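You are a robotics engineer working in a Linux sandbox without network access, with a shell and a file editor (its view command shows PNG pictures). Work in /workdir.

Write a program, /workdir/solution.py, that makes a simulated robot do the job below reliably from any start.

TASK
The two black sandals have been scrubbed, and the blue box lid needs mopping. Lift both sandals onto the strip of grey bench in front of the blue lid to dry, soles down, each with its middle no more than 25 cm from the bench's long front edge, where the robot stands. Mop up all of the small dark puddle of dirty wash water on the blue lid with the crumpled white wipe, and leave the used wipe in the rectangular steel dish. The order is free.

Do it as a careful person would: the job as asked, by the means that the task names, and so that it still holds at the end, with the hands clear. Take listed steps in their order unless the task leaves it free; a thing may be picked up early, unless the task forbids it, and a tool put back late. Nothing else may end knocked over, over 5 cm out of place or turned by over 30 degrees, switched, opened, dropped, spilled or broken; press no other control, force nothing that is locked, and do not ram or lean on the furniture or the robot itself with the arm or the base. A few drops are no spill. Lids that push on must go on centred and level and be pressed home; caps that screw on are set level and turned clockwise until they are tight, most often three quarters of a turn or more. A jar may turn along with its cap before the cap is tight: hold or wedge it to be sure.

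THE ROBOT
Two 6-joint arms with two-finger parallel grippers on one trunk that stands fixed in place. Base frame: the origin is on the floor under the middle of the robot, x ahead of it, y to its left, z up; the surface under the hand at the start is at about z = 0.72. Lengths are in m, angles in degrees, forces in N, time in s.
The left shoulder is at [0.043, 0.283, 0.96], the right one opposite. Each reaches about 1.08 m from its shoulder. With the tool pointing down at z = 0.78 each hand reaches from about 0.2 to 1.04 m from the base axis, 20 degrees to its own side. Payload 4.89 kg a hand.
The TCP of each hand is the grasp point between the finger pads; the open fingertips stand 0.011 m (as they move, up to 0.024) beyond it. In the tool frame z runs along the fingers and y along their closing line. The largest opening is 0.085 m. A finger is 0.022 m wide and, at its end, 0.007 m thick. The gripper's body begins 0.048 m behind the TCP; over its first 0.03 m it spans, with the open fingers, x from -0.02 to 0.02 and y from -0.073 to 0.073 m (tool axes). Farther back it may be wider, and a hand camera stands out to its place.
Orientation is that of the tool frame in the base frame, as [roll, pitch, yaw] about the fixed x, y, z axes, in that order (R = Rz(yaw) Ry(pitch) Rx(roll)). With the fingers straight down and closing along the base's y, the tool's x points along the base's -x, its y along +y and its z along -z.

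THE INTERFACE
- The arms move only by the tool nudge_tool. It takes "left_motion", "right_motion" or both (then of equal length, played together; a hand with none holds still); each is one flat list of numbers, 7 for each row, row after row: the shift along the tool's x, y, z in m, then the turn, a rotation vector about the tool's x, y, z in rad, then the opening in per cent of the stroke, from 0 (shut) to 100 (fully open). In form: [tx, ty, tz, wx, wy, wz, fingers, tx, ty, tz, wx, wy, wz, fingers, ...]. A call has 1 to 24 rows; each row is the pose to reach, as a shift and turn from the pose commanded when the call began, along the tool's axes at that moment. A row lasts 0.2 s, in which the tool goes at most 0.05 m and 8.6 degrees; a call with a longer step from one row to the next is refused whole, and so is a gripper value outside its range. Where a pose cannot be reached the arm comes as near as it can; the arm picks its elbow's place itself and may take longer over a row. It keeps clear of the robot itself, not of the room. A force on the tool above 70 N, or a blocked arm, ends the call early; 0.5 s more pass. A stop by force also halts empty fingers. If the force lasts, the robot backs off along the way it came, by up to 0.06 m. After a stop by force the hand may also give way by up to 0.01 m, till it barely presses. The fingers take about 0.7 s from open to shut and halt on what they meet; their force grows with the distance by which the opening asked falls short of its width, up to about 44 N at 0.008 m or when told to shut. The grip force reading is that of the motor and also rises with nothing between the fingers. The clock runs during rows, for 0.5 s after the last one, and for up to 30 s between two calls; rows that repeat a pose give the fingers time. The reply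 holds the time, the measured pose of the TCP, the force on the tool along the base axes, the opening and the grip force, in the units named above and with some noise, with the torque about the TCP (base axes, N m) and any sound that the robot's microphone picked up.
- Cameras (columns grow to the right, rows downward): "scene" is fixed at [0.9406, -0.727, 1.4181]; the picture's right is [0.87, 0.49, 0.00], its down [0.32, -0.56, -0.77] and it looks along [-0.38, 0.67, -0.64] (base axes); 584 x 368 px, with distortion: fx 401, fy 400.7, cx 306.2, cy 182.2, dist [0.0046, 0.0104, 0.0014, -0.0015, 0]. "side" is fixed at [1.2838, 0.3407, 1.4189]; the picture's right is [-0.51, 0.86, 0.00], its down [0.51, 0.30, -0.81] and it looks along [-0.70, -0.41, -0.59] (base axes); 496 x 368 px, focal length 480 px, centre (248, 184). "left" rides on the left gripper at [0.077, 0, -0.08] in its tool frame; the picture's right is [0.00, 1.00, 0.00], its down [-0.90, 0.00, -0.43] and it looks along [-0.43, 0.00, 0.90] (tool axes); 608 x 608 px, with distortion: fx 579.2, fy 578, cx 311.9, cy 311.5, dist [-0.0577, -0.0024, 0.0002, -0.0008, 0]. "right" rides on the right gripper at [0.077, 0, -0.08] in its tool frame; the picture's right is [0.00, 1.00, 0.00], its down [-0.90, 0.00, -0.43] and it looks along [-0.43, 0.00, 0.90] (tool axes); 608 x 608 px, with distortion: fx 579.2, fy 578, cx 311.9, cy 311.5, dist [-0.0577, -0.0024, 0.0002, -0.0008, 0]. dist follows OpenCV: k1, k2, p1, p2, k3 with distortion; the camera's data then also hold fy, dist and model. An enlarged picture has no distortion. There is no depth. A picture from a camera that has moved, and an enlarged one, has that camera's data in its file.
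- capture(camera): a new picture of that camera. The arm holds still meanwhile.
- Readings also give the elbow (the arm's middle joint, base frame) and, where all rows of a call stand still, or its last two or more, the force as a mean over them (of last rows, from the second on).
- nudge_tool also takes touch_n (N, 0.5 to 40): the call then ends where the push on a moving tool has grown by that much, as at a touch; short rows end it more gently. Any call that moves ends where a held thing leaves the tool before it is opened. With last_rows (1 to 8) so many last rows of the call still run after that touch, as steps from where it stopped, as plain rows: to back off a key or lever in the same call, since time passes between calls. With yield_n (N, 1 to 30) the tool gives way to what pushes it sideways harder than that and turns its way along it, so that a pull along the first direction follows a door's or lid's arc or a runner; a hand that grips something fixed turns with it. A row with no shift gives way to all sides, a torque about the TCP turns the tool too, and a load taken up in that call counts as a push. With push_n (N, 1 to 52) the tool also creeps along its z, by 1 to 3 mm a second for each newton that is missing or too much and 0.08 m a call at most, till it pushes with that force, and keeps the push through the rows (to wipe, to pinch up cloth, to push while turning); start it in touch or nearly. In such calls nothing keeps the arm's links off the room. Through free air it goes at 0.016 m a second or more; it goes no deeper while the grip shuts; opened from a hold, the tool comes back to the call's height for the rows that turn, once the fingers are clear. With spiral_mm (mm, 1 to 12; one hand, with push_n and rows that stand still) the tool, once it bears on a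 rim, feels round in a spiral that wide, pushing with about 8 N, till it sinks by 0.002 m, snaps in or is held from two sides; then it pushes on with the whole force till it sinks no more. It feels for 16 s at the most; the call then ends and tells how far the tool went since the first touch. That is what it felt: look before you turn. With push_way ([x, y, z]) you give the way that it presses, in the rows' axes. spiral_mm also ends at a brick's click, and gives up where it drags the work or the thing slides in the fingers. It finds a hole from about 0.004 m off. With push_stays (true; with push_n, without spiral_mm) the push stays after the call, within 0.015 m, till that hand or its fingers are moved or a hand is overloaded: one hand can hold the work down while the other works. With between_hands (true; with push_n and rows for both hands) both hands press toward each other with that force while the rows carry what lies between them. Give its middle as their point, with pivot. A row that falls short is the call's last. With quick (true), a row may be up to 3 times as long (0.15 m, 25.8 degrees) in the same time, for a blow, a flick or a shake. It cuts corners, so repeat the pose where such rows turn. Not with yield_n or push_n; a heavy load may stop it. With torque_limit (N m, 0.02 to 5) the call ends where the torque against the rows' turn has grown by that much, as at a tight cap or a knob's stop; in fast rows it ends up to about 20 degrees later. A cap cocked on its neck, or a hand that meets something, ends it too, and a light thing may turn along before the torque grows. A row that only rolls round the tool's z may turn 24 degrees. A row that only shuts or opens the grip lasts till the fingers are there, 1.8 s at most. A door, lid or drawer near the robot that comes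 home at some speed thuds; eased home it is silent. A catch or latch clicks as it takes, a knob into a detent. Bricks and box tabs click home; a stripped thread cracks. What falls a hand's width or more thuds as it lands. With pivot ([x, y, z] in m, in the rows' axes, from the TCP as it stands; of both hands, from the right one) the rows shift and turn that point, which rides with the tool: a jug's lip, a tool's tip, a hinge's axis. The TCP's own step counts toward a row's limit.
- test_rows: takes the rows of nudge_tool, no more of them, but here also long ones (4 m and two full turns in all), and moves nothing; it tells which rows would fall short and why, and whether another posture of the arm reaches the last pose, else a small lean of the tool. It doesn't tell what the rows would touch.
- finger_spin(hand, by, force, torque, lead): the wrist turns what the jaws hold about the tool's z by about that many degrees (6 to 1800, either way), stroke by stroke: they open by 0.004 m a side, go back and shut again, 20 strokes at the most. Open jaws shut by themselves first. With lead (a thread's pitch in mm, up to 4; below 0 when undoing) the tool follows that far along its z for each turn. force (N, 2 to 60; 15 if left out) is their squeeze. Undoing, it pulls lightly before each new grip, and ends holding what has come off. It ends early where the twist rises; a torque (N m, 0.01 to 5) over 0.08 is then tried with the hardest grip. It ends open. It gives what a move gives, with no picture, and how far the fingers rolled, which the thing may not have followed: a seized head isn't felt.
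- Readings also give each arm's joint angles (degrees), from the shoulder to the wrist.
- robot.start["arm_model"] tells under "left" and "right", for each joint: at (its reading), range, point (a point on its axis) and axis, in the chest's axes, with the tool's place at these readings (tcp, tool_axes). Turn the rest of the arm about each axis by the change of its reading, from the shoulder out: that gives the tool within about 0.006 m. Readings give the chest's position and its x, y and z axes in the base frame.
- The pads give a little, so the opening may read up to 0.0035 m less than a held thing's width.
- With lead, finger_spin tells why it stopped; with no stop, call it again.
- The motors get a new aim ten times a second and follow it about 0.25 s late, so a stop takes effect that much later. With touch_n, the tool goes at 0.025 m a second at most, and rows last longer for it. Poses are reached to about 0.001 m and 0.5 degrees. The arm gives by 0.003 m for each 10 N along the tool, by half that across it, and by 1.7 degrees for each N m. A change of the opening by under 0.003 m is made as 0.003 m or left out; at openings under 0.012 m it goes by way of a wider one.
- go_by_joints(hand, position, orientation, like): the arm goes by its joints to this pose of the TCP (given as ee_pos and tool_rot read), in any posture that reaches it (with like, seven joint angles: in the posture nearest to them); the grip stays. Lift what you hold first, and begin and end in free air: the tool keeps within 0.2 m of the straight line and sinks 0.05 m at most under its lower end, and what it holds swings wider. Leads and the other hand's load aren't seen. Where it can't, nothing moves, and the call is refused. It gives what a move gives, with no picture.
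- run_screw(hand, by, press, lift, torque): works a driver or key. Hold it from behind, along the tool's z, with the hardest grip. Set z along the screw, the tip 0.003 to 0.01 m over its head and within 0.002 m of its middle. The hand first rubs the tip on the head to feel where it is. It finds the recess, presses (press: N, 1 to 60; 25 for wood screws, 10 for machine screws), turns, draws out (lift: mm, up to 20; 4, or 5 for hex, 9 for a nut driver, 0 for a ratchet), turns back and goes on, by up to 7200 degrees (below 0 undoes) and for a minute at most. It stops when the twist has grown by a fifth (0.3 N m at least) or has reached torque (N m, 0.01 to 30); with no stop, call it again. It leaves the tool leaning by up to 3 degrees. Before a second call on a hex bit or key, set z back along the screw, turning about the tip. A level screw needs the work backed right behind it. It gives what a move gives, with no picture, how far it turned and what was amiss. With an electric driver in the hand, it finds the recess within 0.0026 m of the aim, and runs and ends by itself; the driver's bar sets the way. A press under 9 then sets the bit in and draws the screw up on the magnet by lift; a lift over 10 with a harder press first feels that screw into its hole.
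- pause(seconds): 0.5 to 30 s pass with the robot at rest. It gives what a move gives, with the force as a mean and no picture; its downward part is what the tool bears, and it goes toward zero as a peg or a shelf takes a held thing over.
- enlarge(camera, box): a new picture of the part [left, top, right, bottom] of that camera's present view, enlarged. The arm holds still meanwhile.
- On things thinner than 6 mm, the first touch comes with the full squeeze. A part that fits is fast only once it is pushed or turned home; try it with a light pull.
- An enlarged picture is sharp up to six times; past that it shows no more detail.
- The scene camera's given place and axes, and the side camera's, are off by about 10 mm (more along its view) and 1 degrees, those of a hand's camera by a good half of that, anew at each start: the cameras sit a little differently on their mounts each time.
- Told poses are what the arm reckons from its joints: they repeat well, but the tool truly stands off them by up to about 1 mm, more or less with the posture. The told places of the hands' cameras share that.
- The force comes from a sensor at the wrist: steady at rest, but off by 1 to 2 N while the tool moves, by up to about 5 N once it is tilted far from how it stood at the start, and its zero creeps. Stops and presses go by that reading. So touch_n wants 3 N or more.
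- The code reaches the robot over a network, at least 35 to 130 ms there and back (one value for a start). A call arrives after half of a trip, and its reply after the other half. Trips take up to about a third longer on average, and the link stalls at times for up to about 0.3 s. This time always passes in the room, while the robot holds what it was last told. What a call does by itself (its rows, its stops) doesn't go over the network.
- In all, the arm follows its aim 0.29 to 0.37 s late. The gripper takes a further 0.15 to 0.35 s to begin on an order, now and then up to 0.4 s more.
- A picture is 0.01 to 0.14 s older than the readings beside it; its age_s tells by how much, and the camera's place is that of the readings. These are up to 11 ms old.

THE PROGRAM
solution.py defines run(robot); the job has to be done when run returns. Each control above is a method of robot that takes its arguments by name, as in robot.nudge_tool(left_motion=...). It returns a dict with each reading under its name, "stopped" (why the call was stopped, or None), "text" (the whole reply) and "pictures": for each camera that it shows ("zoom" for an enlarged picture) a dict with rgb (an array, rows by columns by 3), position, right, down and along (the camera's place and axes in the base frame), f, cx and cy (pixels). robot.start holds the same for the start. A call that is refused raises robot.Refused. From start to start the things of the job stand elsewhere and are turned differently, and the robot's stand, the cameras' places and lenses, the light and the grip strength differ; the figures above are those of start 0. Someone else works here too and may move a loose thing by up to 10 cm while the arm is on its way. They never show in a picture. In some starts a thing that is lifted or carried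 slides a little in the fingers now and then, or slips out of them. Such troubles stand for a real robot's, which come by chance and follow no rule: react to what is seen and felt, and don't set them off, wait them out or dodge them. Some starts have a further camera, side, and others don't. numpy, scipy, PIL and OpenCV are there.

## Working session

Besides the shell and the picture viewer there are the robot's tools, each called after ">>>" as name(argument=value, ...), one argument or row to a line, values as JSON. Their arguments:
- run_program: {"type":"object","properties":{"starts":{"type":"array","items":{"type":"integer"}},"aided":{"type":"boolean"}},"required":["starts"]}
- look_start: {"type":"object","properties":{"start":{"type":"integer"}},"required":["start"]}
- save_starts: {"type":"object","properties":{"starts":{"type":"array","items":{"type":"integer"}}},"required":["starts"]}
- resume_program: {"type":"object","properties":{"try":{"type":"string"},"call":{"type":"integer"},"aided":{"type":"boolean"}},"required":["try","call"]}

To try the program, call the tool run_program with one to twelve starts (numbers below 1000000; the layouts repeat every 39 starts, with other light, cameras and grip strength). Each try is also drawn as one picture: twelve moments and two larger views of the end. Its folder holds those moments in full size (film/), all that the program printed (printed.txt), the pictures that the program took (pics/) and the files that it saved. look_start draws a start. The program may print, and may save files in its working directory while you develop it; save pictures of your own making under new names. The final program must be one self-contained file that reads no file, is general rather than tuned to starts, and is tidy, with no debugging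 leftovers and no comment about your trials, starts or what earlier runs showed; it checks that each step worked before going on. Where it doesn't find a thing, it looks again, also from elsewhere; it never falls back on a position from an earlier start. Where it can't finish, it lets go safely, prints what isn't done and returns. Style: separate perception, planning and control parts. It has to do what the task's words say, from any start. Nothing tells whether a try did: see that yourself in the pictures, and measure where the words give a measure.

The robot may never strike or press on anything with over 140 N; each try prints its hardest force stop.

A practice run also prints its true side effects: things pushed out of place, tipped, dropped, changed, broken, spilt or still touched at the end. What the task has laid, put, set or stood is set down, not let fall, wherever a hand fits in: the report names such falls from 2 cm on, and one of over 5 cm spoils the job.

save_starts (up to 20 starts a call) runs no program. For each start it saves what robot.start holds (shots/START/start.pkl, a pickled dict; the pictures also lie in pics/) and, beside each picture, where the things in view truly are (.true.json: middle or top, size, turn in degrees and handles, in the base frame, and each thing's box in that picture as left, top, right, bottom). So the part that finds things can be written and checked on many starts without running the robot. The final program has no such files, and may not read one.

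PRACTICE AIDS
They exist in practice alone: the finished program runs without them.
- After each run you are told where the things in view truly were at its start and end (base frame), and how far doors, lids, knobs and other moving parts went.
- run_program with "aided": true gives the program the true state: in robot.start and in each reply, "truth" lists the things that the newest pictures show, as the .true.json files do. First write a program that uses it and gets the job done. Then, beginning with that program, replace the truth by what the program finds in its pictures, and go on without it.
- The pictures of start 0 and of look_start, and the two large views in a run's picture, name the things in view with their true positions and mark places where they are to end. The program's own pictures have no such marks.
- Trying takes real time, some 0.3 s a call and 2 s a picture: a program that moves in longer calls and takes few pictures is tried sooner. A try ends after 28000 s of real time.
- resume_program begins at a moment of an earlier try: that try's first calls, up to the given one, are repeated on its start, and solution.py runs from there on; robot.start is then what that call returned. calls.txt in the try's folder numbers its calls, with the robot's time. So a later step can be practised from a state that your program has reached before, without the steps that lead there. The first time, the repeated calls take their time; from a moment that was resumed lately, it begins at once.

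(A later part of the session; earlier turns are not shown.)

```bash
cd /workdir; wc -l src/*.py dev/*.py; cat src/0_head.py src/1a_view.py
```

```text
    45 src/0_head.py
   209 src/1a_view.py
   400 src/1b_things.py
   329 src/2_plan.py
    96 src/3a_hand.py
   169 src/3b_scene.py
   105 src/3c_sandals.py
   178 src/3d_wipe.py
    31 src/9_run.py
    40 dev/base.py
    33 dev/c1.py
    16 dev/e1.py
    24 dev/e10.py
    17 dev/e11.py
    20 dev/e12.py
    33 dev/e13.py
    31 dev/e14.py
    19 dev/e2.py
    38 dev/e3.py
    28 dev/e4.py
    34 dev/e5.py
    35 dev/e6.py
    33 dev/e7.py
    20 dev/e8.py
    18 dev/e9.py
    27 dev/faults.py
    27 dev/faults_gen.py
    16 dev/fd.py
    63 dev/fit2.py
    54 dev/fitshape.py
    81 dev/hook.py
     5 dev/l2.py
    12 dev/layouts.py
    14 dev/lib.py
    18 dev/mkscenes.py
    18 dev/mont.py
    16 dev/p1.py
    32 dev/p2.py
    35 dev/p3.py
     5 dev/p4.py
    19 dev/p5.py
    37 dev/p6.py
    37 dev/per0.py
    32 dev/reach.py
     7 dev/showmop.py
     7 dev/showmop2.py
    11 dev/sum6.py
    19 dev/t1.py
    21 dev/t2.py
    18 dev/t3.py
    24 dev/t4.py
     8 dev/v1.py
    16 dev/v10.py
     8 dev/v11.py
    12 dev/v12.py
    14 dev/v13.py
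     9 dev/v14.py
    12 dev/v15.py
    12 dev/v16.py
    21 dev/v2.py
    15 dev/v3.py
    22 dev/v4.py
    12 dev/v5.py
    10 dev/v6.py
    19 dev/v7.py
    15 dev/v8.py
    18 dev/v9.py
    11 dev/wetq.py
    12 dev/x1.py
    38 dev/x10.py
    46 dev/x2.py
    27 dev/x3.py
    38 dev/x4.py
     6 dev/x5.py
    37 dev/x6.py
     4 dev/x7.py
    29 dev/x8.py
    34 dev/x9.py
  3161 total
"""Set two sandals on the bench strip, mop the puddle on the lid, leave the wipe in the dish.

Lengths are in m, angles in degrees, forces in N. A flat pose is (x, y, yaw) on the bench.
"""

import itertools
import math
from dataclasses import dataclass

import cv2
import numpy as np
from scipy import ndimage, signal
from scipy.interpolate import PchipInterpolator
from scipy.optimize import least_squares
from scipy.spatial.transform import Rotation

TOP = 0.72                      # height of the bench and of the lid
UP = np.array([0.0, 0.0, 1.0])
SIDES = {"left": 1, "right": -1}


def heading(yaw):
    """Level unit vector at this yaw."""
    return np.array([np.cos(np.radians(yaw)), np.sin(np.radians(yaw)), 0.0])


def bearing(vector):
    return np.degrees(np.arctan2(vector[1], vector[0]))


def apart(one, other):
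    """Level distance between two places."""
    return np.hypot(one[0] - other[0], one[1] - other[1])


def nearest_turn(yaw, reference, period=360.0):
    """The angle that equals yaw up to whole periods and lies nearest to the reference."""
    return reference + (yaw - reference + period / 2) % period - period / 2


def placed(points, pose):
    """Base-frame places of a thing's own points (z over the bench) when it lies at a flat pose."""
    axes = np.array([heading(pose[2]), heading(pose[2] + 90), UP])
    return np.asarray(points) @ axes + [pose[0], pose[1], TOP]


# ------------------------------------------------------------------------------------------------
# Perception
# ------------------------------------------------------------------------------------------------

@dataclass
class Grid:
    """A raster on the bench: rows run along x, columns along y."""
    low: np.ndarray
    shape: tuple
    cell: float

    @classmethod
    def around(cls, centre, half_size, cell):
        half = np.round(np.broadcast_to(half_size, 2) / cell).astype(int)
        return cls(np.asarray(centre[:2]) - half * cell, tuple(2 * half + 1), cell)

    def points(self, height=0.0):
        xy = self.place(np.stack(np.indices(self.shape), -1))
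        return np.dstack([xy, np.full(self.shape, TOP + height)])

    def place(self, index):
        return self.low + np.asarray(index) * self.cell

    def index(self, points):
        return (np.asarray(points)[..., :2] - self.low) / self.cell

    def sample(self, raster, points):
        index = np.moveaxis(self.index(points), -1, 0)
        return ndimage.map_coordinates(raster, index, order=1, mode="nearest")

    def fill(self, outline, margin=0.0):
        mask = np.zeros(self.shape, np.uint8)
        cv2.fillPoly(mask, [np.round(self.index(outline)[:, ::-1]).astype(np.int32)], 1)
        return (cv2.dilate(mask, self.disc(margin)) if margin else mask) > 0

    def disc(self, radius):
        size = 2 * max(1, round(radius / self.cell)) + 1
        return cv2.getStructuringElement(cv2.MORPH_ELLIPSE, (size, size))


WORKSPACE = Grid.around((0.68, -0.02), (0.56, 0.78), 0.004)
PUDDLE_DEPTH = 0.0005
MOUNT_SPREAD = np.repeat([0.006, 0.008], 3)     # how far a camera may sit off its told place: m, rad


class View:
    """A picture of a hand's camera. mount: that camera's shift and turn from its told place."""

    def __init__(self, picture, mount):
        self.rgb = picture["rgb"].astype(np.float32)
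        self.picture = picture
        self.mount = mount
        self.told_axes = np.c_[picture["right"], picture["down"], picture["along"]]

    def frame(self, mount=None):
        mount = self.mount if mount is None else mount
        return (self.picture["position"] + self.told_axes @ mount[:3],
                self.told_axes @ Rotation.from_rotvec(mount[3:]).as_matrix())

    def project(self, points, mount=None):
        origin, axes = self.frame(mount)
        local = (points - origin) @ axes
        depth = np.maximum(local[..., 2], 1e-3)
        x, y = np.clip(local[..., 0] / depth, -1, 1), np.clip(local[..., 1] / depth, -1, 1)
        lens = self.picture
        k1, k2, p1, p2, k3 = lens.get("dist", np.zeros(5))
        r2 = x * x + y * y
        radial = 1 + r2 * (k1 + r2 * (k2 + r2 * k3))
        u = x * radial + 2 * p1 * x * y + p2 * (r2 + 2 * x * x)
        v = y * radial + 2 * p2 * x * y + p1 * (r2 + 2 * y * y)
        return np.stack([lens["f"] * u + lens["cx"], lens.get("fy", lens["f"]) * v + lens["cy"]], -1)

    def shows(self, pixels):
        """Which pixels lie in the picture and clear of the open fingers in its lower corners."""
        u, v = pixels[..., 0] / self.rgb.shape[1], pixels[..., 1] / self.rgb.shape[0]
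        inside = (abs(u - 0.5) < 0.495) & (abs(v - 0.5) < 0.495)
        return inside & ~((v > 0.63) & (abs(u - 0.513) > 0.26))

    def colours(self, pixels, blur=0.7):
        pixels = pixels.astype(np.float32)
        smooth = cv2.GaussianBlur(self.rgb, (0, 0), blur)
        return cv2.remap(smooth, pixels[..., 0], pixels[..., 1], cv2.INTER_LINEAR,
                         borderMode=cv2.BORDER_REPLICATE) + 1.0

    def field(self, cell=0.004):
        """A grid that covers what the picture shows of the bench."""
        origin, axes = self.frame()
        distance = (TOP - origin[2]) / axes[2, 2]
        return Grid.around(origin + distance * axes[:, 2], 0.05 + 0.7 * distance, cell)

    def flatten(self, grid, height=0.0):
        """The picture laid out on the grid at this height, and the cells that it shows."""
        pixels = self.project(grid.points(height))
        pixels_a_cell = grid.cell * self.picture["f"] / (self.frame()[0][2] - TOP)
        return self.colours(pixels, max(0.7, 0.35 * pixels_a_cell)), self.shows(pixels)


def blobs(mask):
    """The connected parts of a mask, largest first."""
    labels, _ = ndimage.label(mask)
    sizes = np.bincount(labels.ravel())[1:]
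    return (labels == label + 1 for label in np.argsort(-sizes))


def morph(mask, operation, kernel):
    return cv2.morphologyEx(mask.astype(np.uint8), operation, kernel) > 0


def is_blue(image):
    red, green, blue = np.moveaxis(image, -1, 0)
    return (blue > 1.7 * red) & (blue > 1.3 * green) & (blue - red > 45)


def find_lid(views):
    """The corners of the blue lid, or None."""
    blue = np.zeros(WORKSPACE.shape, bool)
    for view in views:
        image, shown = view.flatten(WORKSPACE)
        blue |= is_blue(image) & shown
    blue = morph(blue, cv2.MORPH_OPEN, WORKSPACE.disc(0.008))
    lid = blue & next(blobs(morph(blue, cv2.MORPH_DILATE, WORKSPACE.disc(0.04))), False)
    if lid.sum() * WORKSPACE.cell ** 2 < 0.08:
        return None
    return WORKSPACE.place(cv2.boxPoints(cv2.minAreaRect(np.argwhere(lid).astype(np.float32))))


def puddle_likeness(image, shown):
    """0 to 1: dirty water takes more of the lid's blue than of its green, and is not black."""
    lid = is_blue(image) & shown
    if lid.sum() < 50:
        return np.zeros(shown.shape)
    red, green, blue = np.moveaxis(image / np.median(image[lid], axis=0), -1, 0)
    tinted = np.clip((0.93 - blue / green) / 0.12, 0, 1)
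    dimmed = np.clip((0.85 - blue) / 0.15, 0, 1)
    teal = np.clip((green / red - 0.58) / 0.1, 0, 1)
    return tinted * dimmed * teal * shown


def find_puddle(views, lid):
    """The puddle's middle, or None."""
    grid = Grid.around(lid.mean(axis=0), np.ptp(lid, axis=0) / 2, 0.002)
    total, count = np.zeros(grid.shape), np.zeros(grid.shape)
    for view in views:
        image, shown = view.flatten(grid)
        likeness = puddle_likeness(image, shown)
        total += likeness - (shown & ~is_blue(image) & (likeness < 0.1))
        count += shown
    likeness = cv2.GaussianBlur(total / np.maximum(count, 1) * grid.fill(lid), (0, 0), 0.01 / grid.cell)
    if likeness.max() < 0.55:
        return None
    peak = np.unravel_index(likeness.argmax(), grid.shape)
    blob = next(part for part in blobs(likeness > 0.5 * likeness.max()) if part[peak])
    return grid.place(np.argwhere(blob).mean(axis=0))


def puddle_outline(view, near):
    """Base-frame points round the puddle's edge as this view places it, or None."""
    grid = Grid.around(near, 0.065, 0.0005)
    image, shown = view.flatten(grid)
    core = morph(puddle_likeness(image, shown) > 0.5, cv2.MORPH_OPEN, grid.disc(0.003))
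    core = next(blobs(core), None)
    if core is None or core.sum() * grid.cell ** 2 < 3e-4:
        return None
    blueness = cv2.GaussianBlur(image[..., 2] - image[..., 1], (0, 0), 1.0)
    ring = morph(core, cv2.MORPH_DILATE, grid.disc(0.006))
    level = (np.median(blueness[core]) + np.median(blueness[ring & ~core])) / 2
    puddle = next(blobs(ring & (blueness < level)))
    edge = max(cv2.findContours(puddle.astype(np.uint8), cv2.RETR_EXTERNAL, cv2.CHAIN_APPROX_NONE)[0],
               key=len)[::4, 0, ::-1]
    if not shown[tuple(edge.T)].all():
        return None
    return np.c_[grid.place(edge), np.full(len(edge), TOP)]


def fit_mount(views, near):
    """The camera's mount that makes its views of the puddle agree, or None where they don't."""
    seen = [(view, edge) for view in views if (edge := puddle_outline(view, near)) is not None]
    if len(seen) < 4:
        return None
    rays = [(edge - view.frame()[0]) @ view.frame()[1] for view, edge in seen]

    def shape_terms(offsets):
        angles = np.arctan2(offsets[:, 1], offsets[:, 0])[:, None] * np.arange(1, 10)
        return np.c_[np.ones(len(angles)), np.cos(angles), np.sin(angles)]

    def edge_points(mount):
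        points = []
        for (view, _), ray in zip(seen, rays):
            origin, axes = view.frame(mount)
            ray = ray @ axes.T
            points.append((origin + ray * (TOP + PUDDLE_DEPTH - origin[2]) / ray[:, 2:])[:, :2])
        return points

    def scatter(mount):
        middles = np.array([points.mean(axis=0) for points in edge_points(mount)])
        return np.r_[(middles - middles.mean(axis=0)).ravel() / 0.001, mount / MOUNT_SPREAD]

    rough = least_squares(scatter, np.zeros(6), x_scale=0.01).x
    middle = np.vstack(edge_points(rough)).mean(axis=0)

    def misfit(values):
        offsets = np.vstack(edge_points(values[:6])) - middle
        radial = np.hypot(*offsets.T) - shape_terms(offsets) @ values[6:]
        return np.r_[radial / 0.0004, values[:6] / MOUNT_SPREAD]

    start = np.r_[rough, 0.02, np.zeros(18)]
    fit = least_squares(misfit, start, x_scale=0.01, loss="cauchy")
    return fit.x[:6] if np.median(abs(fit.fun)) < 2 else None
```

```bash
cd /workdir; cat src/1b_things.py
```

```text
def find_front_edge(views, lid):
    """The bench's front edge as a flat pose: abreast of the lid's middle, its yaw across the bench."""
    middle = lid.mean(axis=0)
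    grid = Grid.around((0.3, middle[1]), (0.2, 0.3), 0.002)
    total, count = np.zeros(grid.shape), np.zeros(grid.shape)
    for view in views:
        image, shown = view.flatten(grid)
        step = ndimage.correlate1d(np.log(image[..., 1] + 10), [-1, -1, -1, 0, 1, 1, 1], axis=0) / 3
        shown = ndimage.binary_erosion(shown, iterations=4)
        total += np.clip(step, -0.2, 0.5) * shown
        count += shown
    steps = total / np.maximum(count, 1)
    along = np.c_[np.zeros(100), np.linspace(-0.28, 0.28, 100), np.zeros(100)]
    lines = list(itertools.product(np.arange(0.12, lid[:, 0].min() - 0.15, 0.002), [middle[1]],
                                   np.arange(-10, 10.1, 0.5)))
    scores = grid.sample(steps, np.array([placed(along, line) for line in lines])).mean(axis=1)
    return np.array(lines[scores.argmax()]) if scores.max() > 0.1 else None


@dataclass
class Bench:
    """The lid's corners and the bench's front edge."""
    lid: np.ndarray
    front: np.ndarray

    def local(self, points):
        """How far behind the front edge these places lie, and how far left of the lid's middle."""
        offsets = np.asarray(points)[..., :2] - self.front[:2]
        return offsets @ heading(self.front[2])[:2], offsets @ heading(self.front[2] + 90)[:2]

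    def inset(self, points):
        """How far these places lie inside the outline of bench and lid. Behind, both end together."""
        depth, left = self.local(points)
        lid_depth, lid_left = self.local(self.lid)
        beside_lid = np.maximum(lid_left.max() - left, lid_depth.min() - 0.04 - depth)
        return np.min([depth, np.sort(lid_depth)[2] - depth, beside_lid], axis=0)

    def covers(self, points, margin=-0.02):
        return self.inset(points) > margin


def local_mean(raster, mask, blur):
    """The mean of the raster's masked cells round each cell; it fades to 0 far from them."""
    weight = mask.astype(np.float32).reshape(mask.shape + (1,) * (raster.ndim - 2))
    return (cv2.GaussianBlur(raster * weight, (0, 0), blur)
            / (cv2.GaussianBlur(weight, (0, 0), blur).reshape(weight.shape) + 0.01))


def surface_contrast(view, grid, lid):
    """Log colour of each cell against the bare lid or bench round it, and the cells shown."""
    image, shown = view.flatten(grid)
    colour = np.log(image + 10)
    on_lid = grid.fill(lid)
    border = morph(on_lid, cv2.MORPH_GRADIENT, grid.disc(0.014))
    blue = is_blue(image)
    over_bench = grid.points()[..., 0] < lid[:, 0].max()
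    grey = ~blue & (np.ptp(colour, axis=-1) < 0.45) & (image[..., 1] > 60) & over_bench
    contrasts = []
    for bare in (on_lid & blue & shown, ~on_lid & grey & shown):
        if bare.sum() < 100:
            contrasts.append(np.ones_like(colour))
            continue
        plain = np.median(colour[bare], axis=0)
        contrast = colour - plain
        for limit in (0.25, 0.15):
            calm = bare & (abs(contrast).max(axis=-1) < limit)
            contrast = colour - plain - local_mean(colour - plain, calm, 0.05 / grid.cell)
        contrasts.append(contrast)
    like_lid = abs(contrasts[0]).max(axis=-1) < abs(contrasts[1]).max(axis=-1)
    return np.where(np.where(border, like_lid, on_lid)[..., None], *contrasts), shown


def covered(contrast, shown, grid):
    """Cells where something lies on the lid or the bench."""
    odd = (abs(contrast.mean(axis=-1)) > 0.2) | (np.ptp(contrast, axis=-1) > 0.25)
    return ndimage.binary_fill_holes(morph(odd & shown, cv2.MORPH_CLOSE, grid.disc(0.008)))


def in_every_view(tests):
    """The cells that pass a test in every view that shows them; tests: a pair of masks for each view."""
    passed, shown = np.moveaxis(list(tests), 1, 0)
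    return morph(shown.any(axis=0) & (passed | ~shown).all(axis=0), cv2.MORPH_OPEN, WORKSPACE.disc(0.004))


def find_clutter(views, bench):
    """Cells of the workspace where something lies or casts its shadow."""
    contrasts = (surface_contrast(view, WORKSPACE, bench.lid) for view in views)
    clutter = in_every_view((covered(contrast, shown, WORKSPACE), shown) for contrast, shown in contrasts)
    return clutter & bench.covers(WORKSPACE.points(), 0.02)


def find_white_ware(views, bench):
    """Cells of the workspace where something white stands on the lid, at the height of a finger's knuckle."""
    def white(image, shown):
        lid = is_blue(image) & shown
        level = 1.25 * np.median(image[lid][:, 1]) if lid.any() else np.inf
        return ndimage.binary_fill_holes(image.min(axis=-1) > level), shown

    ware = in_every_view(white(*view.flatten(WORKSPACE, 0.055)) for view in views)
    ware &= morph(WORKSPACE.fill(bench.lid), cv2.MORPH_ERODE, WORKSPACE.disc(0.02))
    return morph(morph(ware, cv2.MORPH_OPEN, WORKSPACE.disc(0.024)), cv2.MORPH_DILATE, WORKSPACE.disc(0.004))


class SandalShape:
    """A slide sandal: x toward the toe, origin under its middle; left and right differ by a skew."""
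    SOLE = np.array([  # x, half width, skew
        [-0.135, 0.0046, -0.001], [-0.132, 0.015, -0.001], [-0.122, 0.029, -0.001],
        [-0.105, 0.0384, -0.001], [-0.08, 0.0412, -0.001], [-0.04, 0.0416, -0.002],
        [0.0, 0.046, -0.003], [0.045, 0.052, -0.0025], [0.08, 0.0494, -0.0004],
        [0.105, 0.041, 0.0013], [0.122, 0.0296, 0.004], [0.132, 0.0137, 0.004], [0.135, 0.003, 0.004]])
    SOLE_TOP = 0.022
    GOOD_FIT = 0.7
    STRAP = np.array([  # x, half width, skew, height
        [-0.0385, 0.0465, -0.0017, 0.0794], [-0.005, 0.0485, -0.0028, 0.0745],
        [0.04, 0.0538, -0.0023, 0.0625], [0.078, 0.0535, -0.0004, 0.051]])

    def __init__(self):
        x = np.interp(np.linspace(0, 12, 37), np.arange(13), self.SOLE[:, 0])
        half, skew = PchipInterpolator(self.SOLE[:, 0], self.SOLE[:, 1:])(x).T
        parts = [np.vstack([np.c_[x, side * half, np.full(37, z), skew][rows]
                            for side in (1, -1) for z in (0.001, self.SOLE_TOP)])
                 for rows in (slice(0, 16), slice(15, 37))]
        angle = np.linspace(0, np.pi, 25)
        across, rise = np.sign(np.cos(angle)) * abs(np.cos(angle)) ** 0.8, abs(np.sin(angle)) ** 0.8
        arches = [np.c_[np.full(25, at), width * across,
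                        self.SOLE_TOP + (height - self.SOLE_TOP) * rise, np.full(25, shift)]
                  for at, width, shift, height in self.STRAP]
        parts += [np.vstack(pair) for pair in zip(arches, arches[1:])]
        self.vertices = np.vstack(parts)
        self.parts = np.split(np.arange(len(self.vertices)), np.cumsum([len(p) for p in parts])[:-1])
        self.outline = np.r_[np.c_[x, half, 0 * x], np.c_[x, -half, 0 * x][::-1]]

    @staticmethod
    def posed(vertices, state):
        """state: x, y, yaw and handedness from -1 to 1."""
        return placed(vertices[:, :3] + state[3] * vertices[:, 3:] * [0, 1, 0], state)

    def silhouette(self, view, state):
        """Model points on the outline that this view shows, with their pixels and outward normals."""
        pixels = view.project(self.posed(self.vertices, state)).astype(np.float32)
        hulls = []
        for part in self.parts:
            first = part[cv2.convexHull(pixels[part], returnPoints=False)[:, 0]]
            sides = pixels[np.roll(first, -1)] - pixels[first]
            lengths = np.hypot(*sides.T) + 1e-6
            hulls.append((first, lengths, sides[:, ::-1] * [1, -1] / lengths[:, None]))
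        samples = []
        for first, lengths, normals in hulls:
            ends = np.r_[0, np.cumsum(lengths)]
            steps = np.arange(0, ends[-1], 6.0)
            side = np.searchsorted(ends, steps, "right") - 1
            share = ((steps - ends[side]) / lengths[side])[:, None]
            a, b = first[side], np.roll(first, -1)[side]
            points = self.vertices[a] * (1 - share) + self.vertices[b] * share
            places = pixels[a] * (1 - share) + pixels[b] * share
            keep = view.shows(places)
            for other, _, outward in hulls:
                if other is not first:
                    keep &= ((places[:, None] - pixels[other]) * outward).sum(-1).max(axis=1) > 0.3
            samples.append(np.c_[points, places, normals[side]][keep])
        samples = np.vstack(samples)
        return samples[:, :4], samples[:, 4:6], samples[:, 6:]


SANDAL = SandalShape()


def dark_edges(view, pixels, normals, reach):
    """Along each normal: the offset in pixels of the best step from dark to light, and its strength."""
    offsets = np.arange(-reach - 4, reach + 4.1, 0.5)
    light = view.colours(pixels[:, None] + normals[:, None] * offsets[:, None])[..., 1:].mean(axis=-1)
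    kernel = np.r_[-np.ones(6), 0, np.ones(6)] / 6
    level = ndimage.correlate1d(light, abs(kernel) / 2, axis=1)
    strength = (ndimage.correlate1d(light, kernel, axis=1) / (level + 25))[:, 8:-8]
    slope = ndimage.gaussian_filter1d(light, 1.5, axis=1, order=1)[:, 8:-8]
    slope[abs(np.arange(slope.shape[1]) - strength.argmax(axis=1)[:, None]) > 4] = -np.inf
    return offsets[8:-8][slope.argmax(axis=1)], strength.max(axis=1)


def fit_sandal(view, guess):
    """The sandal's state fitted to its outline, and the share of outline that the picture bears out."""
    state = np.r_[guess[:3], 0.0]
    scale = view.picture["f"] / np.linalg.norm(view.frame()[0] - [*state[:2], TOP + 0.03])
    for reach in (0.02, 0.012, 0.006, 0.004, 0.003):
        points, pixels, normals = SANDAL.silhouette(view, state)
        if len(points) < 40:
            return state, 0.0
        offsets, strength = dark_edges(view, pixels, normals, max(3, round(reach * scale)))
        clear = strength > 0.25
        match = points[clear], (pixels + normals * offsets[:, None])[clear], normals[clear] / scale

        def misfit(trial, points, edges, normals, start=state, tolerance=reach / 5):
            gaps = ((view.project(SANDAL.posed(points, trial)) - edges) * normals).sum(axis=1)
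            return np.r_[gaps / tolerance, (trial - start)[:3] / [0.05, 0.05, 30], trial[3] / 0.7]

        state = least_squares(misfit, state, x_scale=[0.001, 0.001, 0.5, 0.5], loss="cauchy", args=match).x
    state[3] = np.clip(state[3], -1, 1)
    sharp = np.where(points[:, 2] > 0.01, 1.0, 0.1)       # the sole's lower edge fades into its shadow
    return state, np.average(clear & (abs(offsets) < 0.002 * scale), weights=sharp)


def shows_sandal_at(view, state):
    """Whether a close view is dark inside the outline of a sandal at this state, and lighter round it."""
    _, pixels, normals = SANDAL.silhouette(view, state)
    if len(pixels) < 10:
        return False
    scale = view.picture["f"] / np.linalg.norm(view.frame()[0] - [*state[:2], TOP + 0.03])
    inner, outer = view.colours(pixels + np.multiply.outer([-0.008, 0.008], normals * scale), blur=2)
    return np.mean((outer[:, 2] > 1.35 * inner[:, 2]) & ~is_blue(inner)) > 0.85


def share_shown(view, outline):
    return view.shows(view.project(outline)).mean()


def find_sandals(view, bench):
    """States of the sandals that this view shows lying sole down on the bench or the lid."""
    grid = view.field()
    image, shown = view.flatten(grid, SANDAL.SOLE_TOP)
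    green = image[..., 1]
    dark = np.clip((0.75 - green / np.percentile(green[shown], 70)) / 0.25, 0, 1) * ~is_blue(image) * shown
    patch = Grid.around((0, 0), 0.17, grid.cell)
    yaws = np.arange(0, 360, 10)
    scores = []
    for yaw in yaws:
        body = patch.fill(placed(SANDAL.outline, (0, 0, yaw)))
        front = body & (patch.points() @ heading(yaw) > SANDAL.STRAP[0, 0])
        rim = body & ~morph(body, cv2.MORPH_ERODE, patch.disc(0.008))
        ring = morph(body, cv2.MORPH_DILATE, patch.disc(0.02)) & ~body
        scores.append(cv2.filter2D(dark, -1, 0.6 * front / front.sum() + 0.4 * rim / rim.sum() - ring / ring.sum()))
    best, best_yaw = np.max(scores, axis=0) * bench.covers(grid.points()), yaws[np.argmax(scores, axis=0)]
    found = []
    for _ in range(4):
        peak = np.unravel_index(best.argmax(), best.shape)
        if best[peak] < 0.3:
            break
        guess = np.r_[grid.place(peak), best_yaw[peak]]
        ahead = heading(guess[2])[:2]
        state, quality = max((fit_sandal(view, guess + [*(shift * ahead), turn])
                              for turn in (0, 180) for shift in (-0.03, 0, 0.03)), key=lambda fit: fit[1])
        if (quality > SANDAL.GOOD_FIT and share_shown(view, placed(SANDAL.outline, state)) > 0.6
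                and all(apart(state, other) > 0.08 for other in found)):
            found.append(state)
            guess = state
        best[grid.fill(placed(SANDAL.outline * 1.4, guess))] = 0
    return found


DISH_HALF = np.array([0.065, 0.045])
DISH_HEIGHT = 0.018
DISH_GOOD_FIT = 0.35
RIM_NORMALS = np.array([1, 1j, -1, -1j])[:, None, None]      # flat vectors as complex numbers
WIPE_HALF = np.array([0.09, 0.06])


def rectangle(half):
    return np.array([[1, 1, 0], [-1, 1, 0], [-1, -1, 0], [1, -1, 0]]) * [*half, 0]


def along_rim(raster, grid, poses, outset):
    """For each of the dish's four sides and each flat pose: the raster along a line this far outside the rim."""
    lines = RIM_NORMALS * (1 + 1j * np.linspace(-0.7, 0.7, 10))
    lines = lines.real * DISH_HALF[0] + 1j * lines.imag * DISH_HALF[1] + RIM_NORMALS * outset
    lines = lines * np.exp(1j * np.radians(poses[:, 2:]))
    return grid.sample(raster, np.stack([poses[:, :1] + lines.real, poses[:, 1:2] + lines.imag], -1))


def fit_dish(view, guess):
    """The flat pose near the guess where a bright rim round a dark wall shows best, and how clearly."""
    grid = Grid.around(guess, 0.12, 0.0008)
    light = ndimage.gaussian_filter(np.log(view.flatten(grid, DISH_HEIGHT)[0][..., 1] + 10), 0.7)
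    shifts = np.arange(-0.02, 0.0201, 0.001)
    poses = guess + np.array(list(itertools.product(shifts, shifts, np.arange(-9, 9.1, 1.5))))
    wall, rim, outside = (along_rim(light, grid, poses, outset) for outset in (-0.004, -0.0004, 0.0025))
    scores = (np.clip(rim - wall, 0, 0.5) + np.clip(rim - outside, -0.1, 0.25)).mean(axis=(0, 2))
    return poses[scores.argmax()], scores.max()


def outline_scores(edges, grid, poses):
    """For each flat pose: how well the rim, above all its weakest side, follows outermost edges."""
    normals = RIM_NORMALS * np.exp(1j * np.radians(poses[:, 2:]))
    rim, beyond = ((along_rim(edges, grid, poses, outset) * np.conj(normals) ** 2).real.mean(axis=2)
                   for outset in (-0.001, 0.009))
    return np.sort(rim - 0.5 * np.maximum(beyond, 0), axis=0).T @ [0.4, 0.3, 0.15, 0.15]


def dish_guesses(view, bench, sandals):
    """Rough flat poses of the things in this view that have about the dish's outline."""
    grid = view.field()
    image, shown = view.flatten(grid, DISH_HEIGHT)
    colour = np.log(image + 10)
    slope = (cv2.Sobel(colour[..., 1], -1, 0, 1) + 1j * cv2.Sobel(colour[..., 1], -1, 1, 0)) / 8
    edges = slope ** 2 / (abs(slope) ** 2 + 0.04 ** 2)      # twice an edge's angle, and a capped strength
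    edges = ndimage.gaussian_filter(edges * ndimage.binary_erosion(shown) * (np.ptp(colour, axis=-1) < 0.5), 0.7)
    likely = (ndimage.uniform_filter(abs(edges), round(0.15 / grid.cell)) > 0.06) & bench.covers(grid.points())
    for sandal in sandals:
        likely &= ~grid.fill(placed(SANDAL.outline, sandal), 0.035)
    places = grid.place(np.argwhere(likely[::2, ::2]) * 2)
    if not len(places):
        return []
    poses = np.array([[x, y, yaw] for x, y in places for yaw in range(0, 180, 9)])
    scores = np.concatenate([outline_scores(edges, grid, part) for part in np.array_split(poses, 12)])
    guesses = []
    while len(guesses) < 3 and scores.max() > 0.1:
        guesses.append(poses[scores.argmax()])
        scores[apart(poses.T, guesses[-1]) < 0.04] = 0
    return guesses


def find_dishes(view, bench, sandals, *expected):
    """Flat pose and clarity of each thing in this view that looks like the dish."""
    fits = [fit_dish(view, guess) for guess in (*dish_guesses(view, bench, sandals), *expected)]
    return [fit for fit in fits if fit[1] > DISH_GOOD_FIT]


def clearest(finds):
    """The pose of the find with the highest score, or None."""
    return max(finds, key=lambda find: find[1], default=(None,))[0]


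def is_creased(view, grid):
    """Cells with fine folds or sharp edges; the bench, the lid and the dish's floor are smooth."""
    image, shown = view.flatten(grid, DISH_HEIGHT)
    light = np.log(image[..., 1] + 10)
    folds = cv2.GaussianBlur(light, (0, 0), 0.0008 / grid.cell) - cv2.GaussianBlur(light, (0, 0), 0.002 / grid.cell)
    return (cv2.GaussianBlur(abs(folds), (0, 0), 0.003 / grid.cell) > 0.03) & shown


def flat_pose(places):
    """The middle of these places, and the bearing of their long axis."""
    axes = np.linalg.eigh(np.cov(places.T))[1]
    return np.r_[axes @ np.percentile(places @ axes, [1, 99], axis=0).mean(axis=0), bearing(axes[:, 1])]


def find_wipes(view, bench, outlines, soiled=False):
    """Flat pose, area of cloth and wholeness of each thing like the wipe outside these outlines.

    A clean wipe is paler than what it lies on. A soiled one may show by its creases alone.
    """
    grid = view.field(0.001 if soiled else 0.004)
    contrast, shown = surface_contrast(view, grid, bench.lid)
    image, _ = view.flatten(grid)
    usable = shown & bench.covers(grid.points(), 0.01)
    for outline in outlines:
        usable &= ~grid.fill(outline, 0.012)
    cloth = contrast[..., 0] > 0.17
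    if soiled:
        cloth |= ndimage.binary_fill_holes(is_creased(view, grid) & usable) & (contrast[..., 0] > -0.4)
    cloth &= usable & (np.ptp(np.log(image + 10), axis=-1) < 0.4)
    things = morph(covered(contrast, usable, grid) | cloth, cv2.MORPH_OPEN, grid.disc(0.008))
    found = []
    for thing in itertools.islice(blobs(things), 6):
        area = (thing & cloth).sum() * grid.cell ** 2
        if area > 0.002 and thing.sum() * grid.cell ** 2 < 0.035:
            whole = shown[morph(thing, cv2.MORPH_DILATE, grid.disc(0.008))].all()
            found.append((flat_pose(grid.place(np.argwhere(thing))), area, whole))
    return found


def find_wipe_on_dish(view, dish):
    """The flat pose of a wipe that lies in or on the dish, and its area beyond the rim; or None."""
    grid = Grid.around(dish, 0.14, 0.001)
    body, floor = (grid.fill(placed(rectangle(DISH_HALF + margin), dish)) for margin in (0.007, -0.02))
    creased = is_creased(view, grid)
    if creased[floor].mean() < 0.12:
        return None
    heap = morph(ndimage.binary_fill_holes(creased | body), cv2.MORPH_OPEN, grid.disc(0.004))
    beyond = next(part for part in blobs(heap) if part[floor].any()) & ~body
    middle = flat_pose(grid.place(np.argwhere(beyond | creased & floor)))[:2]
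    return np.r_[middle, dish[2]], beyond.sum() * grid.cell ** 2


class WaterGauge:
    """Tells how wet the lid is by comparing pictures from one pose with the first one taken there."""
    FAINTEST, DEEPEST = 0.045, 0.55     # loss of log blue under a film and under standing water

    def __init__(self, view, grid):
        self.grid = grid
        image, shown = view.flatten(grid)
        water = morph(puddle_likeness(image, shown) > 0.4, cv2.MORPH_OPEN, grid.disc(0.003))
        water = morph(ndimage.binary_fill_holes(water), cv2.MORPH_DILATE, grid.disc(0.006))
        bare = is_blue(image) & shown & ~water
        self.usable = morph(ndimage.binary_fill_holes(bare | water), cv2.MORPH_ERODE, grid.disc(0.003))
        blue = np.log(image[..., 2])
        plain = np.median(blue[bare]) if bare.any() else 0.0
        dry = np.where(water, plain + local_mean(blue - plain, bare, 0.014 / grid.cell), blue)
        self.dry = cv2.erode(cv2.GaussianBlur(dry, (0, 0), 0.8), grid.disc(0.001))     # edges may shift a little
        self.clarity = (bare | water).mean()

    def wetness(self, view):
        """For each cell, from 0 (dry) to 1 (standing water)."""
        loss = self.dry - cv2.GaussianBlur(np.log(view.flatten(self.grid)[0][..., 2]), (0, 0), 0.8)
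        loss -= np.percentile(loss[self.usable], 35)
        shade = 0.0
        for limit in (0.15, 0.08, 0.04):
            shade = local_mean(loss, self.usable & (abs(loss - shade) < limit), 0.016 / self.grid.cell)
        loss -= shade
        return np.minimum(loss / self.DEEPEST, 1) * (loss > self.FAINTEST) * self.usable
```

```bash
cd /workdir; cat src/3a_hand.py src/3b_scene.py src/3c_sandals.py
```

```text
# ------------------------------------------------------------------------------------------------
# Control
# ------------------------------------------------------------------------------------------------

ROW_TURN = 7.8


class Trouble(Exception):
    """A step did not work out."""


class Hand:
    """One arm with its gripper and camera."""

    def __init__(self, robot, name):
        self.robot, self.name, self.arm = robot, name, ARMS[name]
        self.reply = robot.start
        self.opening = 100.0
        self.mount = np.zeros(6)

    def reading(self, what):
        return np.asarray(self.reply[f"{self.name}_{what}"])

    @property
    def width(self):
        return float(self.reading("gripper_width"))

    @property
    def axes(self):
        return Rotation.from_euler("xyz", self.reading("tool_rot"), degrees=True).as_matrix()

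    @property
    def pose(self):
        _, y, z = self.axes.T
        yaw = bearing(y) - 90
        tilt = np.degrees(np.arctan2(z @ heading(yaw), -z[2]))
        return self.arm.wound(Pose(self.reading("ee_pos"), yaw, tilt))

    def send(self, rows, openings=None, **options):
        """Play rows of shift and turn; False where the robot stopped them."""
        openings = openings or [self.opening] * len(rows)
        motion = [float(value) for row, opening in zip(rows, openings) for value in (*row, opening)]
        self.reply = self.robot.nudge_tool(**{f"{self.name}_motion": motion}, **options)
        return not self.reply["stopped"]

    def follow(self, *path, step=0.048, **options):
        """Go through the poses in straight lines; False where the robot stopped on the way."""
        for _ in range(12):
            start, axes = self.pose, self.axes
            poses = subdivided((start, *path), step, ROW_TURN)
            rows = [np.r_[(pose.position - start.position) @ axes,
                          Rotation.from_matrix(axes.T @ pose.axes).as_rotvec()] for pose in poses[:20]]
            lead = math.ceil(np.degrees(np.linalg.norm(rows[0][3:])) / (ROW_TURN + 0.5))
            rows = [rows[0] * index / lead for index in range(1, lead)] + rows
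            if not self.send(rows[:24], **options):
                return False
            path = poses[20:]
            if not path:
                return True
        return False

    def fly(self, goal):
        """Go to a pose by way of the free air over the things."""
        goal = self.arm.wound(goal)
        rises = [pose.at_height(FREE_HEIGHT) for pose in (self.pose, goal) if pose.position[2] < TOP + FREE_HEIGHT]
        way = subdivided((self.pose, *rises, goal), 0.042, ROW_TURN - 0.5)
        if not self.follow(*map(self.arm.drawn_in, way)):
            raise Trouble(f"the {self.name} hand was stopped on its way")

    def check_at(self, goal, tolerance=0.006):
        if np.linalg.norm(self.pose.position - goal.position) > tolerance:
            self.follow(self.arm.wound(goal))
        if np.linalg.norm(self.pose.position - goal.position) > tolerance:
            raise Trouble(f"the {self.name} hand did not reach its aim")

    def grip(self, *openings, **options):
        """Take the jaws through these openings, in per cent, and keep them at the last."""
        self.opening = openings[-1]
        for _ in range(3):
            if self.send(np.zeros((len(openings) + 1, 6)), [*openings, self.opening], **options):
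                return
            openings = [self.opening]

    def load(self):
        """Force and torque on the resting hand, along the base's axes."""
        self.send(np.zeros((2, 6)))
        return np.array([self.reading("wrist_force"), self.reading("ft_torque")])

    def capture(self):
        return View(self.robot.capture(camera=self.name)["pictures"][self.name], self.mount)

    def rest(self):
        if np.linalg.norm(self.pose.position - self.arm.rest.position) > 0.05:
            self.fly(self.arm.rest)


class Scene:
    """What the hands' cameras have shown of the bench, kept up to date by looking again."""
    SURVEY = {"left": [(0.42, 0.42), (0.42, 0.1), (0.8, 0.4), (0.85, 0.08)],
              "right": [(0.42, -0.2), (0.48, -0.48), (0.8, -0.45), (0.86, -0.15)]}
    CALIBRATION = [  # aim beside the puddle, distance, yaw of the left hand, tilt
        ((0, 0), 0.45, -150, -25), ((0, 0), 0.24, -150, -10), ((0, 0), 0.26, -90, 10),
        ((0.04, 0.04), 0.26, -30, -20), ((-0.03, -0.03), 0.28, 30, 5), ((0, 0), 0.4, 30, -5)]

    def __init__(self, robot):
        self.hands = {name: Hand(robot, name) for name in SIDES}
        self.bench = self.puddle = self.dish = self.wipe = None
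        self.clutter, self.white_ware = np.zeros((2, *WORKSPACE.shape), bool)
        self.sandals = []
        self.wipe_soiled = False
        self.surveys = 0

    def take(self, name):
        """The hand of this name, with the other one out of its way."""
        for hand in self.hands.values():
            if hand.name != name:
                hand.rest()
        return self.hands[name]

    def nearest_hand(self, place):
        return self.take(min(ARMS, key=lambda name: apart(ARMS[name].shoulder, place)))

    def look(self, hand, target, distance, yaw):
        hand.fly(hand.arm.view_pose(np.asarray(target), distance, yaw))
        return hand.capture()

    def survey(self):
        """Look over the whole bench, each time from other sides, and find all things anew."""
        views = []
        swing = (0, 50, -50)[self.surveys % 3]
        self.surveys += 1
        for name, targets in self.SURVEY.items():
            hand = self.take(name)
            views += [self.look(hand, target, 0.55, swing - hand.arm.side * 120 * (target[0] > 0.7))
                      for target in targets]
        self.find_bench(views)
        self.puddle = self.puddle if self.puddle is not None else find_puddle(views, self.bench.lid)
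        for name in reversed(SIDES):
            if self.puddle is not None and not self.hands[name].mount.any():
                self.calibrate(self.take(name))
        self.find_bench(views)
        self.find_things(views)

    def find_bench(self, views):
        lid = find_lid(views)
        front = None if lid is None else find_front_edge(views, lid)
        if front is not None:
            self.bench = Bench(lid, front)
        if self.bench is None:
            raise Trouble("the blue lid and the bench's front edge were not found")

    def calibrate(self, hand):
        """Learn how the hand's camera sits on its mount from views of the puddle."""
        views = []
        for aside, distance, yaw, tilt in self.CALIBRATION:
            pose = Pose.looking_at(self.puddle + aside, distance, yaw * hand.arm.side, tilt)
            hand.fly(hand.arm.drawn_in(pose))
            views.append(hand.capture())
        mount = fit_mount(views, self.puddle)
        if mount is not None:
            hand.mount[:] = mount

    def find_things(self, views):
        self.sandals = []
        for view in views:
            self.note_sandals(find_sandals(view, self.bench))
        self.dish = clearest(dish for view in views for dish in find_dishes(view, self.bench, self.sandals))
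        if self.wipe_soiled:
            self.wipe = clearest(wipe for view in views for wipe in self.wipes_in(view))
        else:
            elsewhere = self.outlines() + [self.bench.lid]
            self.wipe = clearest(wipe for view in views for wipe in find_wipes(view, self.bench, elsewhere))
        self.clutter, self.white_ware = find_clutter(views, self.bench), find_white_ware(views, self.bench)
        for outline in self.outlines() + self.wipe_outline():
            self.clutter &= ~WORKSPACE.fill(outline, 0.03)

    def note_sandals(self, seen):
        for sandal in seen:
            self.sandals = [known for known in self.sandals if apart(known, sandal) > 0.085] + [sandal]
            self.clutter &= ~WORKSPACE.fill(placed(SANDAL.outline, sandal), 0.03)

    def forget_sandal(self, sandal):
        self.sandals = self.other_sandals(sandal)

    def other_sandals(self, sandal):
        return [known for known in self.sandals if sandal is None or apart(known, sandal) > 0.03]

    def outlines(self, but=None):
        """The outlines of the sandals and the dish."""
        outlines = [placed(SANDAL.outline, sandal) for sandal in self.other_sandals(but)]
        return outlines + ([] if self.dish is None else [placed(rectangle(DISH_HALF), self.dish)])

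    def wipe_outline(self):
        return [] if self.wipe is None else [placed(rectangle(WIPE_HALF), self.wipe)]

    def room_for(self, sandal):
        puddle = [] if self.puddle is None else [placed(rectangle((0.025, 0.025)), [*self.puddle, 0])]
        return Room(self.clutter | self.white_ware, self.outlines(but=sandal) + puddle + self.wipe_outline())

    def room_over_dish(self):
        """The room that the things leave which are taller than the dish."""
        return Room(self.clutter, [placed(SANDAL.outline, sandal) for sandal in self.sandals])

    def wipes_in(self, view):
        return [wipe for wipe in find_wipes(view, self.bench, self.outlines(), self.wipe_soiled)
                if WORKSPACE.sample(ndimage.maximum_filter(self.clutter, 9), wipe[0][None])[0] == 0]

    def inspect_sandal(self, guess):
        """Look from above for the sandal last known at this state; its state now, or None."""
        self.forget_sandal(guess)
        for distance, turn in ((0.42, 0), (0.45, 0), (0.55, 90), (0.55, -90)):
            hand = self.nearest_hand(guess)
            view = self.look(hand, guess, distance, nearest_turn(guess[2], hand.pose.yaw, 180) + turn)
            seen = [sandal for sandal in find_sandals(view, self.bench)
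                    if all(apart(sandal, other) > 0.03 for other in self.sandals)]
            if seen:
                guess = min(seen, key=lambda sandal: apart(sandal, guess))
                if share_shown(view, placed(SANDAL.outline, guess)) > 0.8:
                    self.note_sandals([guess])
                    return guess
        return None

    def close_views(self, thing):
        """Views of a thing from above, each from another side and from farther off than the last."""
        for distance, turn in ((0.36, 0), (0.45, 90), (0.55, -90)):
            hand = self.nearest_hand(thing)
            yield self.look(hand, thing, distance, hand.pose.yaw + turn)

    def inspect_dish(self):
        """Find the dish in a close view; that view."""
        while True:
            for view in () if self.dish is None else self.close_views(self.dish):
                dish = clearest(find_dishes(view, self.bench, self.sandals, self.dish))
                if dish is not None:
                    self.dish = dish
                    return view
            self.search("the dish")

    def inspect_wipe(self):
        """Find the wipe in a close view; its flat pose."""
        while True:
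            if self.wipe_soiled and self.wipe_overhang() is not None:
                return self.wipe
            for view in () if self.wipe is None else self.close_views(self.wipe):
                wipe = max(self.wipes_in(view), key=lambda wipe: wipe[1], default=None)
                if wipe is not None:
                    self.wipe = wipe[0]
                    if wipe[2]:
                        return self.wipe
            self.search("the wipe")

    def wipe_overhang(self):
        """Look at the dish: how much of the wipe lies beyond its rim, or None where the dish is empty."""
        seen = find_wipe_on_dish(self.inspect_dish(), self.dish)
        if seen is None:
            return None
        self.wipe, overhang = seen
        return overhang

    def search(self, what):
        if self.surveys >= 5:
            raise Trouble(f"{what} was not found")
        self.survey()


def dry_sandals(scene):
    """Bring both sandals onto the strip; True once both have been seen lying there."""
    failed = []
    for _ in range(20):
        try:
            waiting = [sandal for sandal in scene.sandals if not on_strip(scene.bench, sandal)]
            if waiting:
                advance_sandal(scene, min(waiting, key=lambda sandal: sandal[0]), failed)
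            elif len(scene.sandals) < 2 and scene.surveys < 5:
                scene.survey()
            else:
                break
        except Trouble as trouble:
            print(f"Trying again: {trouble}.")
    return sum(on_strip(scene.bench, sandal) for sandal in scene.sandals) >= 2


def advance_sandal(scene, guess, failed):
    """Lift a sandal onto the strip, or first draw it to a place where it can be lifted.

    failed: the grasps that have not brought a sandal on; it is added to here.
    """
    sandal = scene.inspect_sandal(guess)
    if sandal is None or on_strip(scene.bench, sandal):
        return
    room = scene.room_for(sandal)
    lift = plan_lift(sandal, scene.bench, room, failed)
    plan = lift or plan_tow(sandal, scene.bench, room, failed)
    if plan is None:
        raise Trouble("a sandal lies out of reach")
    grasp, route = plan
    hand = approach_sandal(scene, grasp, sandal)
    failed.append(grasp)
    moved = scene.inspect_sandal(move_sandal(scene, hand, grasp, route, lifted=lift is not None))
    if moved is not None and apart(moved, sandal) > 0.015:
        failed.clear()


def move_sandal(scene, hand, grasp, route, lifted):
    """Take a sandal along a route, or as far as the grip holds, and set it down; its state then."""
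    sandal = route[0]
    unloaded = get_round_sole(hand, grasp.pose(sandal))
    hand.grip(0)
    path = [grasp.pose(state).shifted(UP * (CARRY_LIFT if lifted else TOW_LIFT)) for state in route]
    if holds_sandal(hand):
        hand.follow(path[0], step=0.01)
    if not holds_sandal(hand) or lifted and toe_is_down(hand, sandal, unloaded):
        print("The sandal slid in the fingers; taking it anew.")
    elif not hand.follow(*path[1:], step=0.02, touch_n=12):
        print("The sandal caught or slipped on the way; taking it anew.")
    state = np.r_[0, 0, hand.pose.yaw - grasp.turn, sandal[3]]
    state[:2] = (hand.pose.position - grasp.pose(state).position)[:2]
    if holds_sandal(hand):
        hand.follow(grasp.pose(state).shifted(UP * 0.001), step=0.006, touch_n=12)
    hand.grip(100)
    hand.follow(hand.pose.backed(HOVER), step=0.015)
    scene.forget_sandal(sandal)
    scene.note_sandals([state])
    return state


def approach_sandal(scene, grasp, sandal):
    """Bring the hand just over the grasp, and make sure that the sandal still lies there."""
    hover = grasp.pose(sandal).backed(HOVER)
    hand = scene.take(grasp.hand)
    hand.fly(hover)
    if not shows_sandal_at(hand.capture(), sandal):
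        seen = scene.inspect_sandal(sandal)
        if seen is None or apart(seen, sandal) > 0.005:
            raise Trouble("the sandal is no longer where it was seen")
        scene.take(grasp.hand).fly(hover)
    hand.check_at(hover)
    return hand


def get_round_sole(hand, pose):
    """Lower the open jaws, which only just span the sole; the load that the empty hand reads.

    Where a finger lands on the sole, the torque tells which one, and the hand moves over to that side.
    """
    aim = pose
    for correction in (0.0024, 0.0012, 0.0006, 0.0):
        if not hand.follow(aim.backed(0.018), step=0.008, touch_n=6):
            break
        unloaded = hand.load()
        hand.follow(aim, step=0.005)
        force, torque = hand.load() - unloaded
        if force[2] < 4.5 and hand.pose.position[2] < aim.position[2] + 0.0027:
            return unloaded
        aim = aim.shifted(-correction * np.sign(torque @ aim.axes[:, 0]) * aim.axes[:, 1])
        hand.follow(hand.pose.backed(0.025))
    hand.follow(pose.backed(HOVER))
    raise Trouble("the fingers did not get round the sole")


def holds_sandal(hand):
    return 0.025 < hand.width < 0.08


def toe_is_down(hand, sandal, unloaded):
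    """Whether the raised sandal has swung down and leans on its toe, which turns its torque round."""
    _, torque = hand.load() - unloaded
    return torque @ heading(sandal[2] + 90) < -0.05
```

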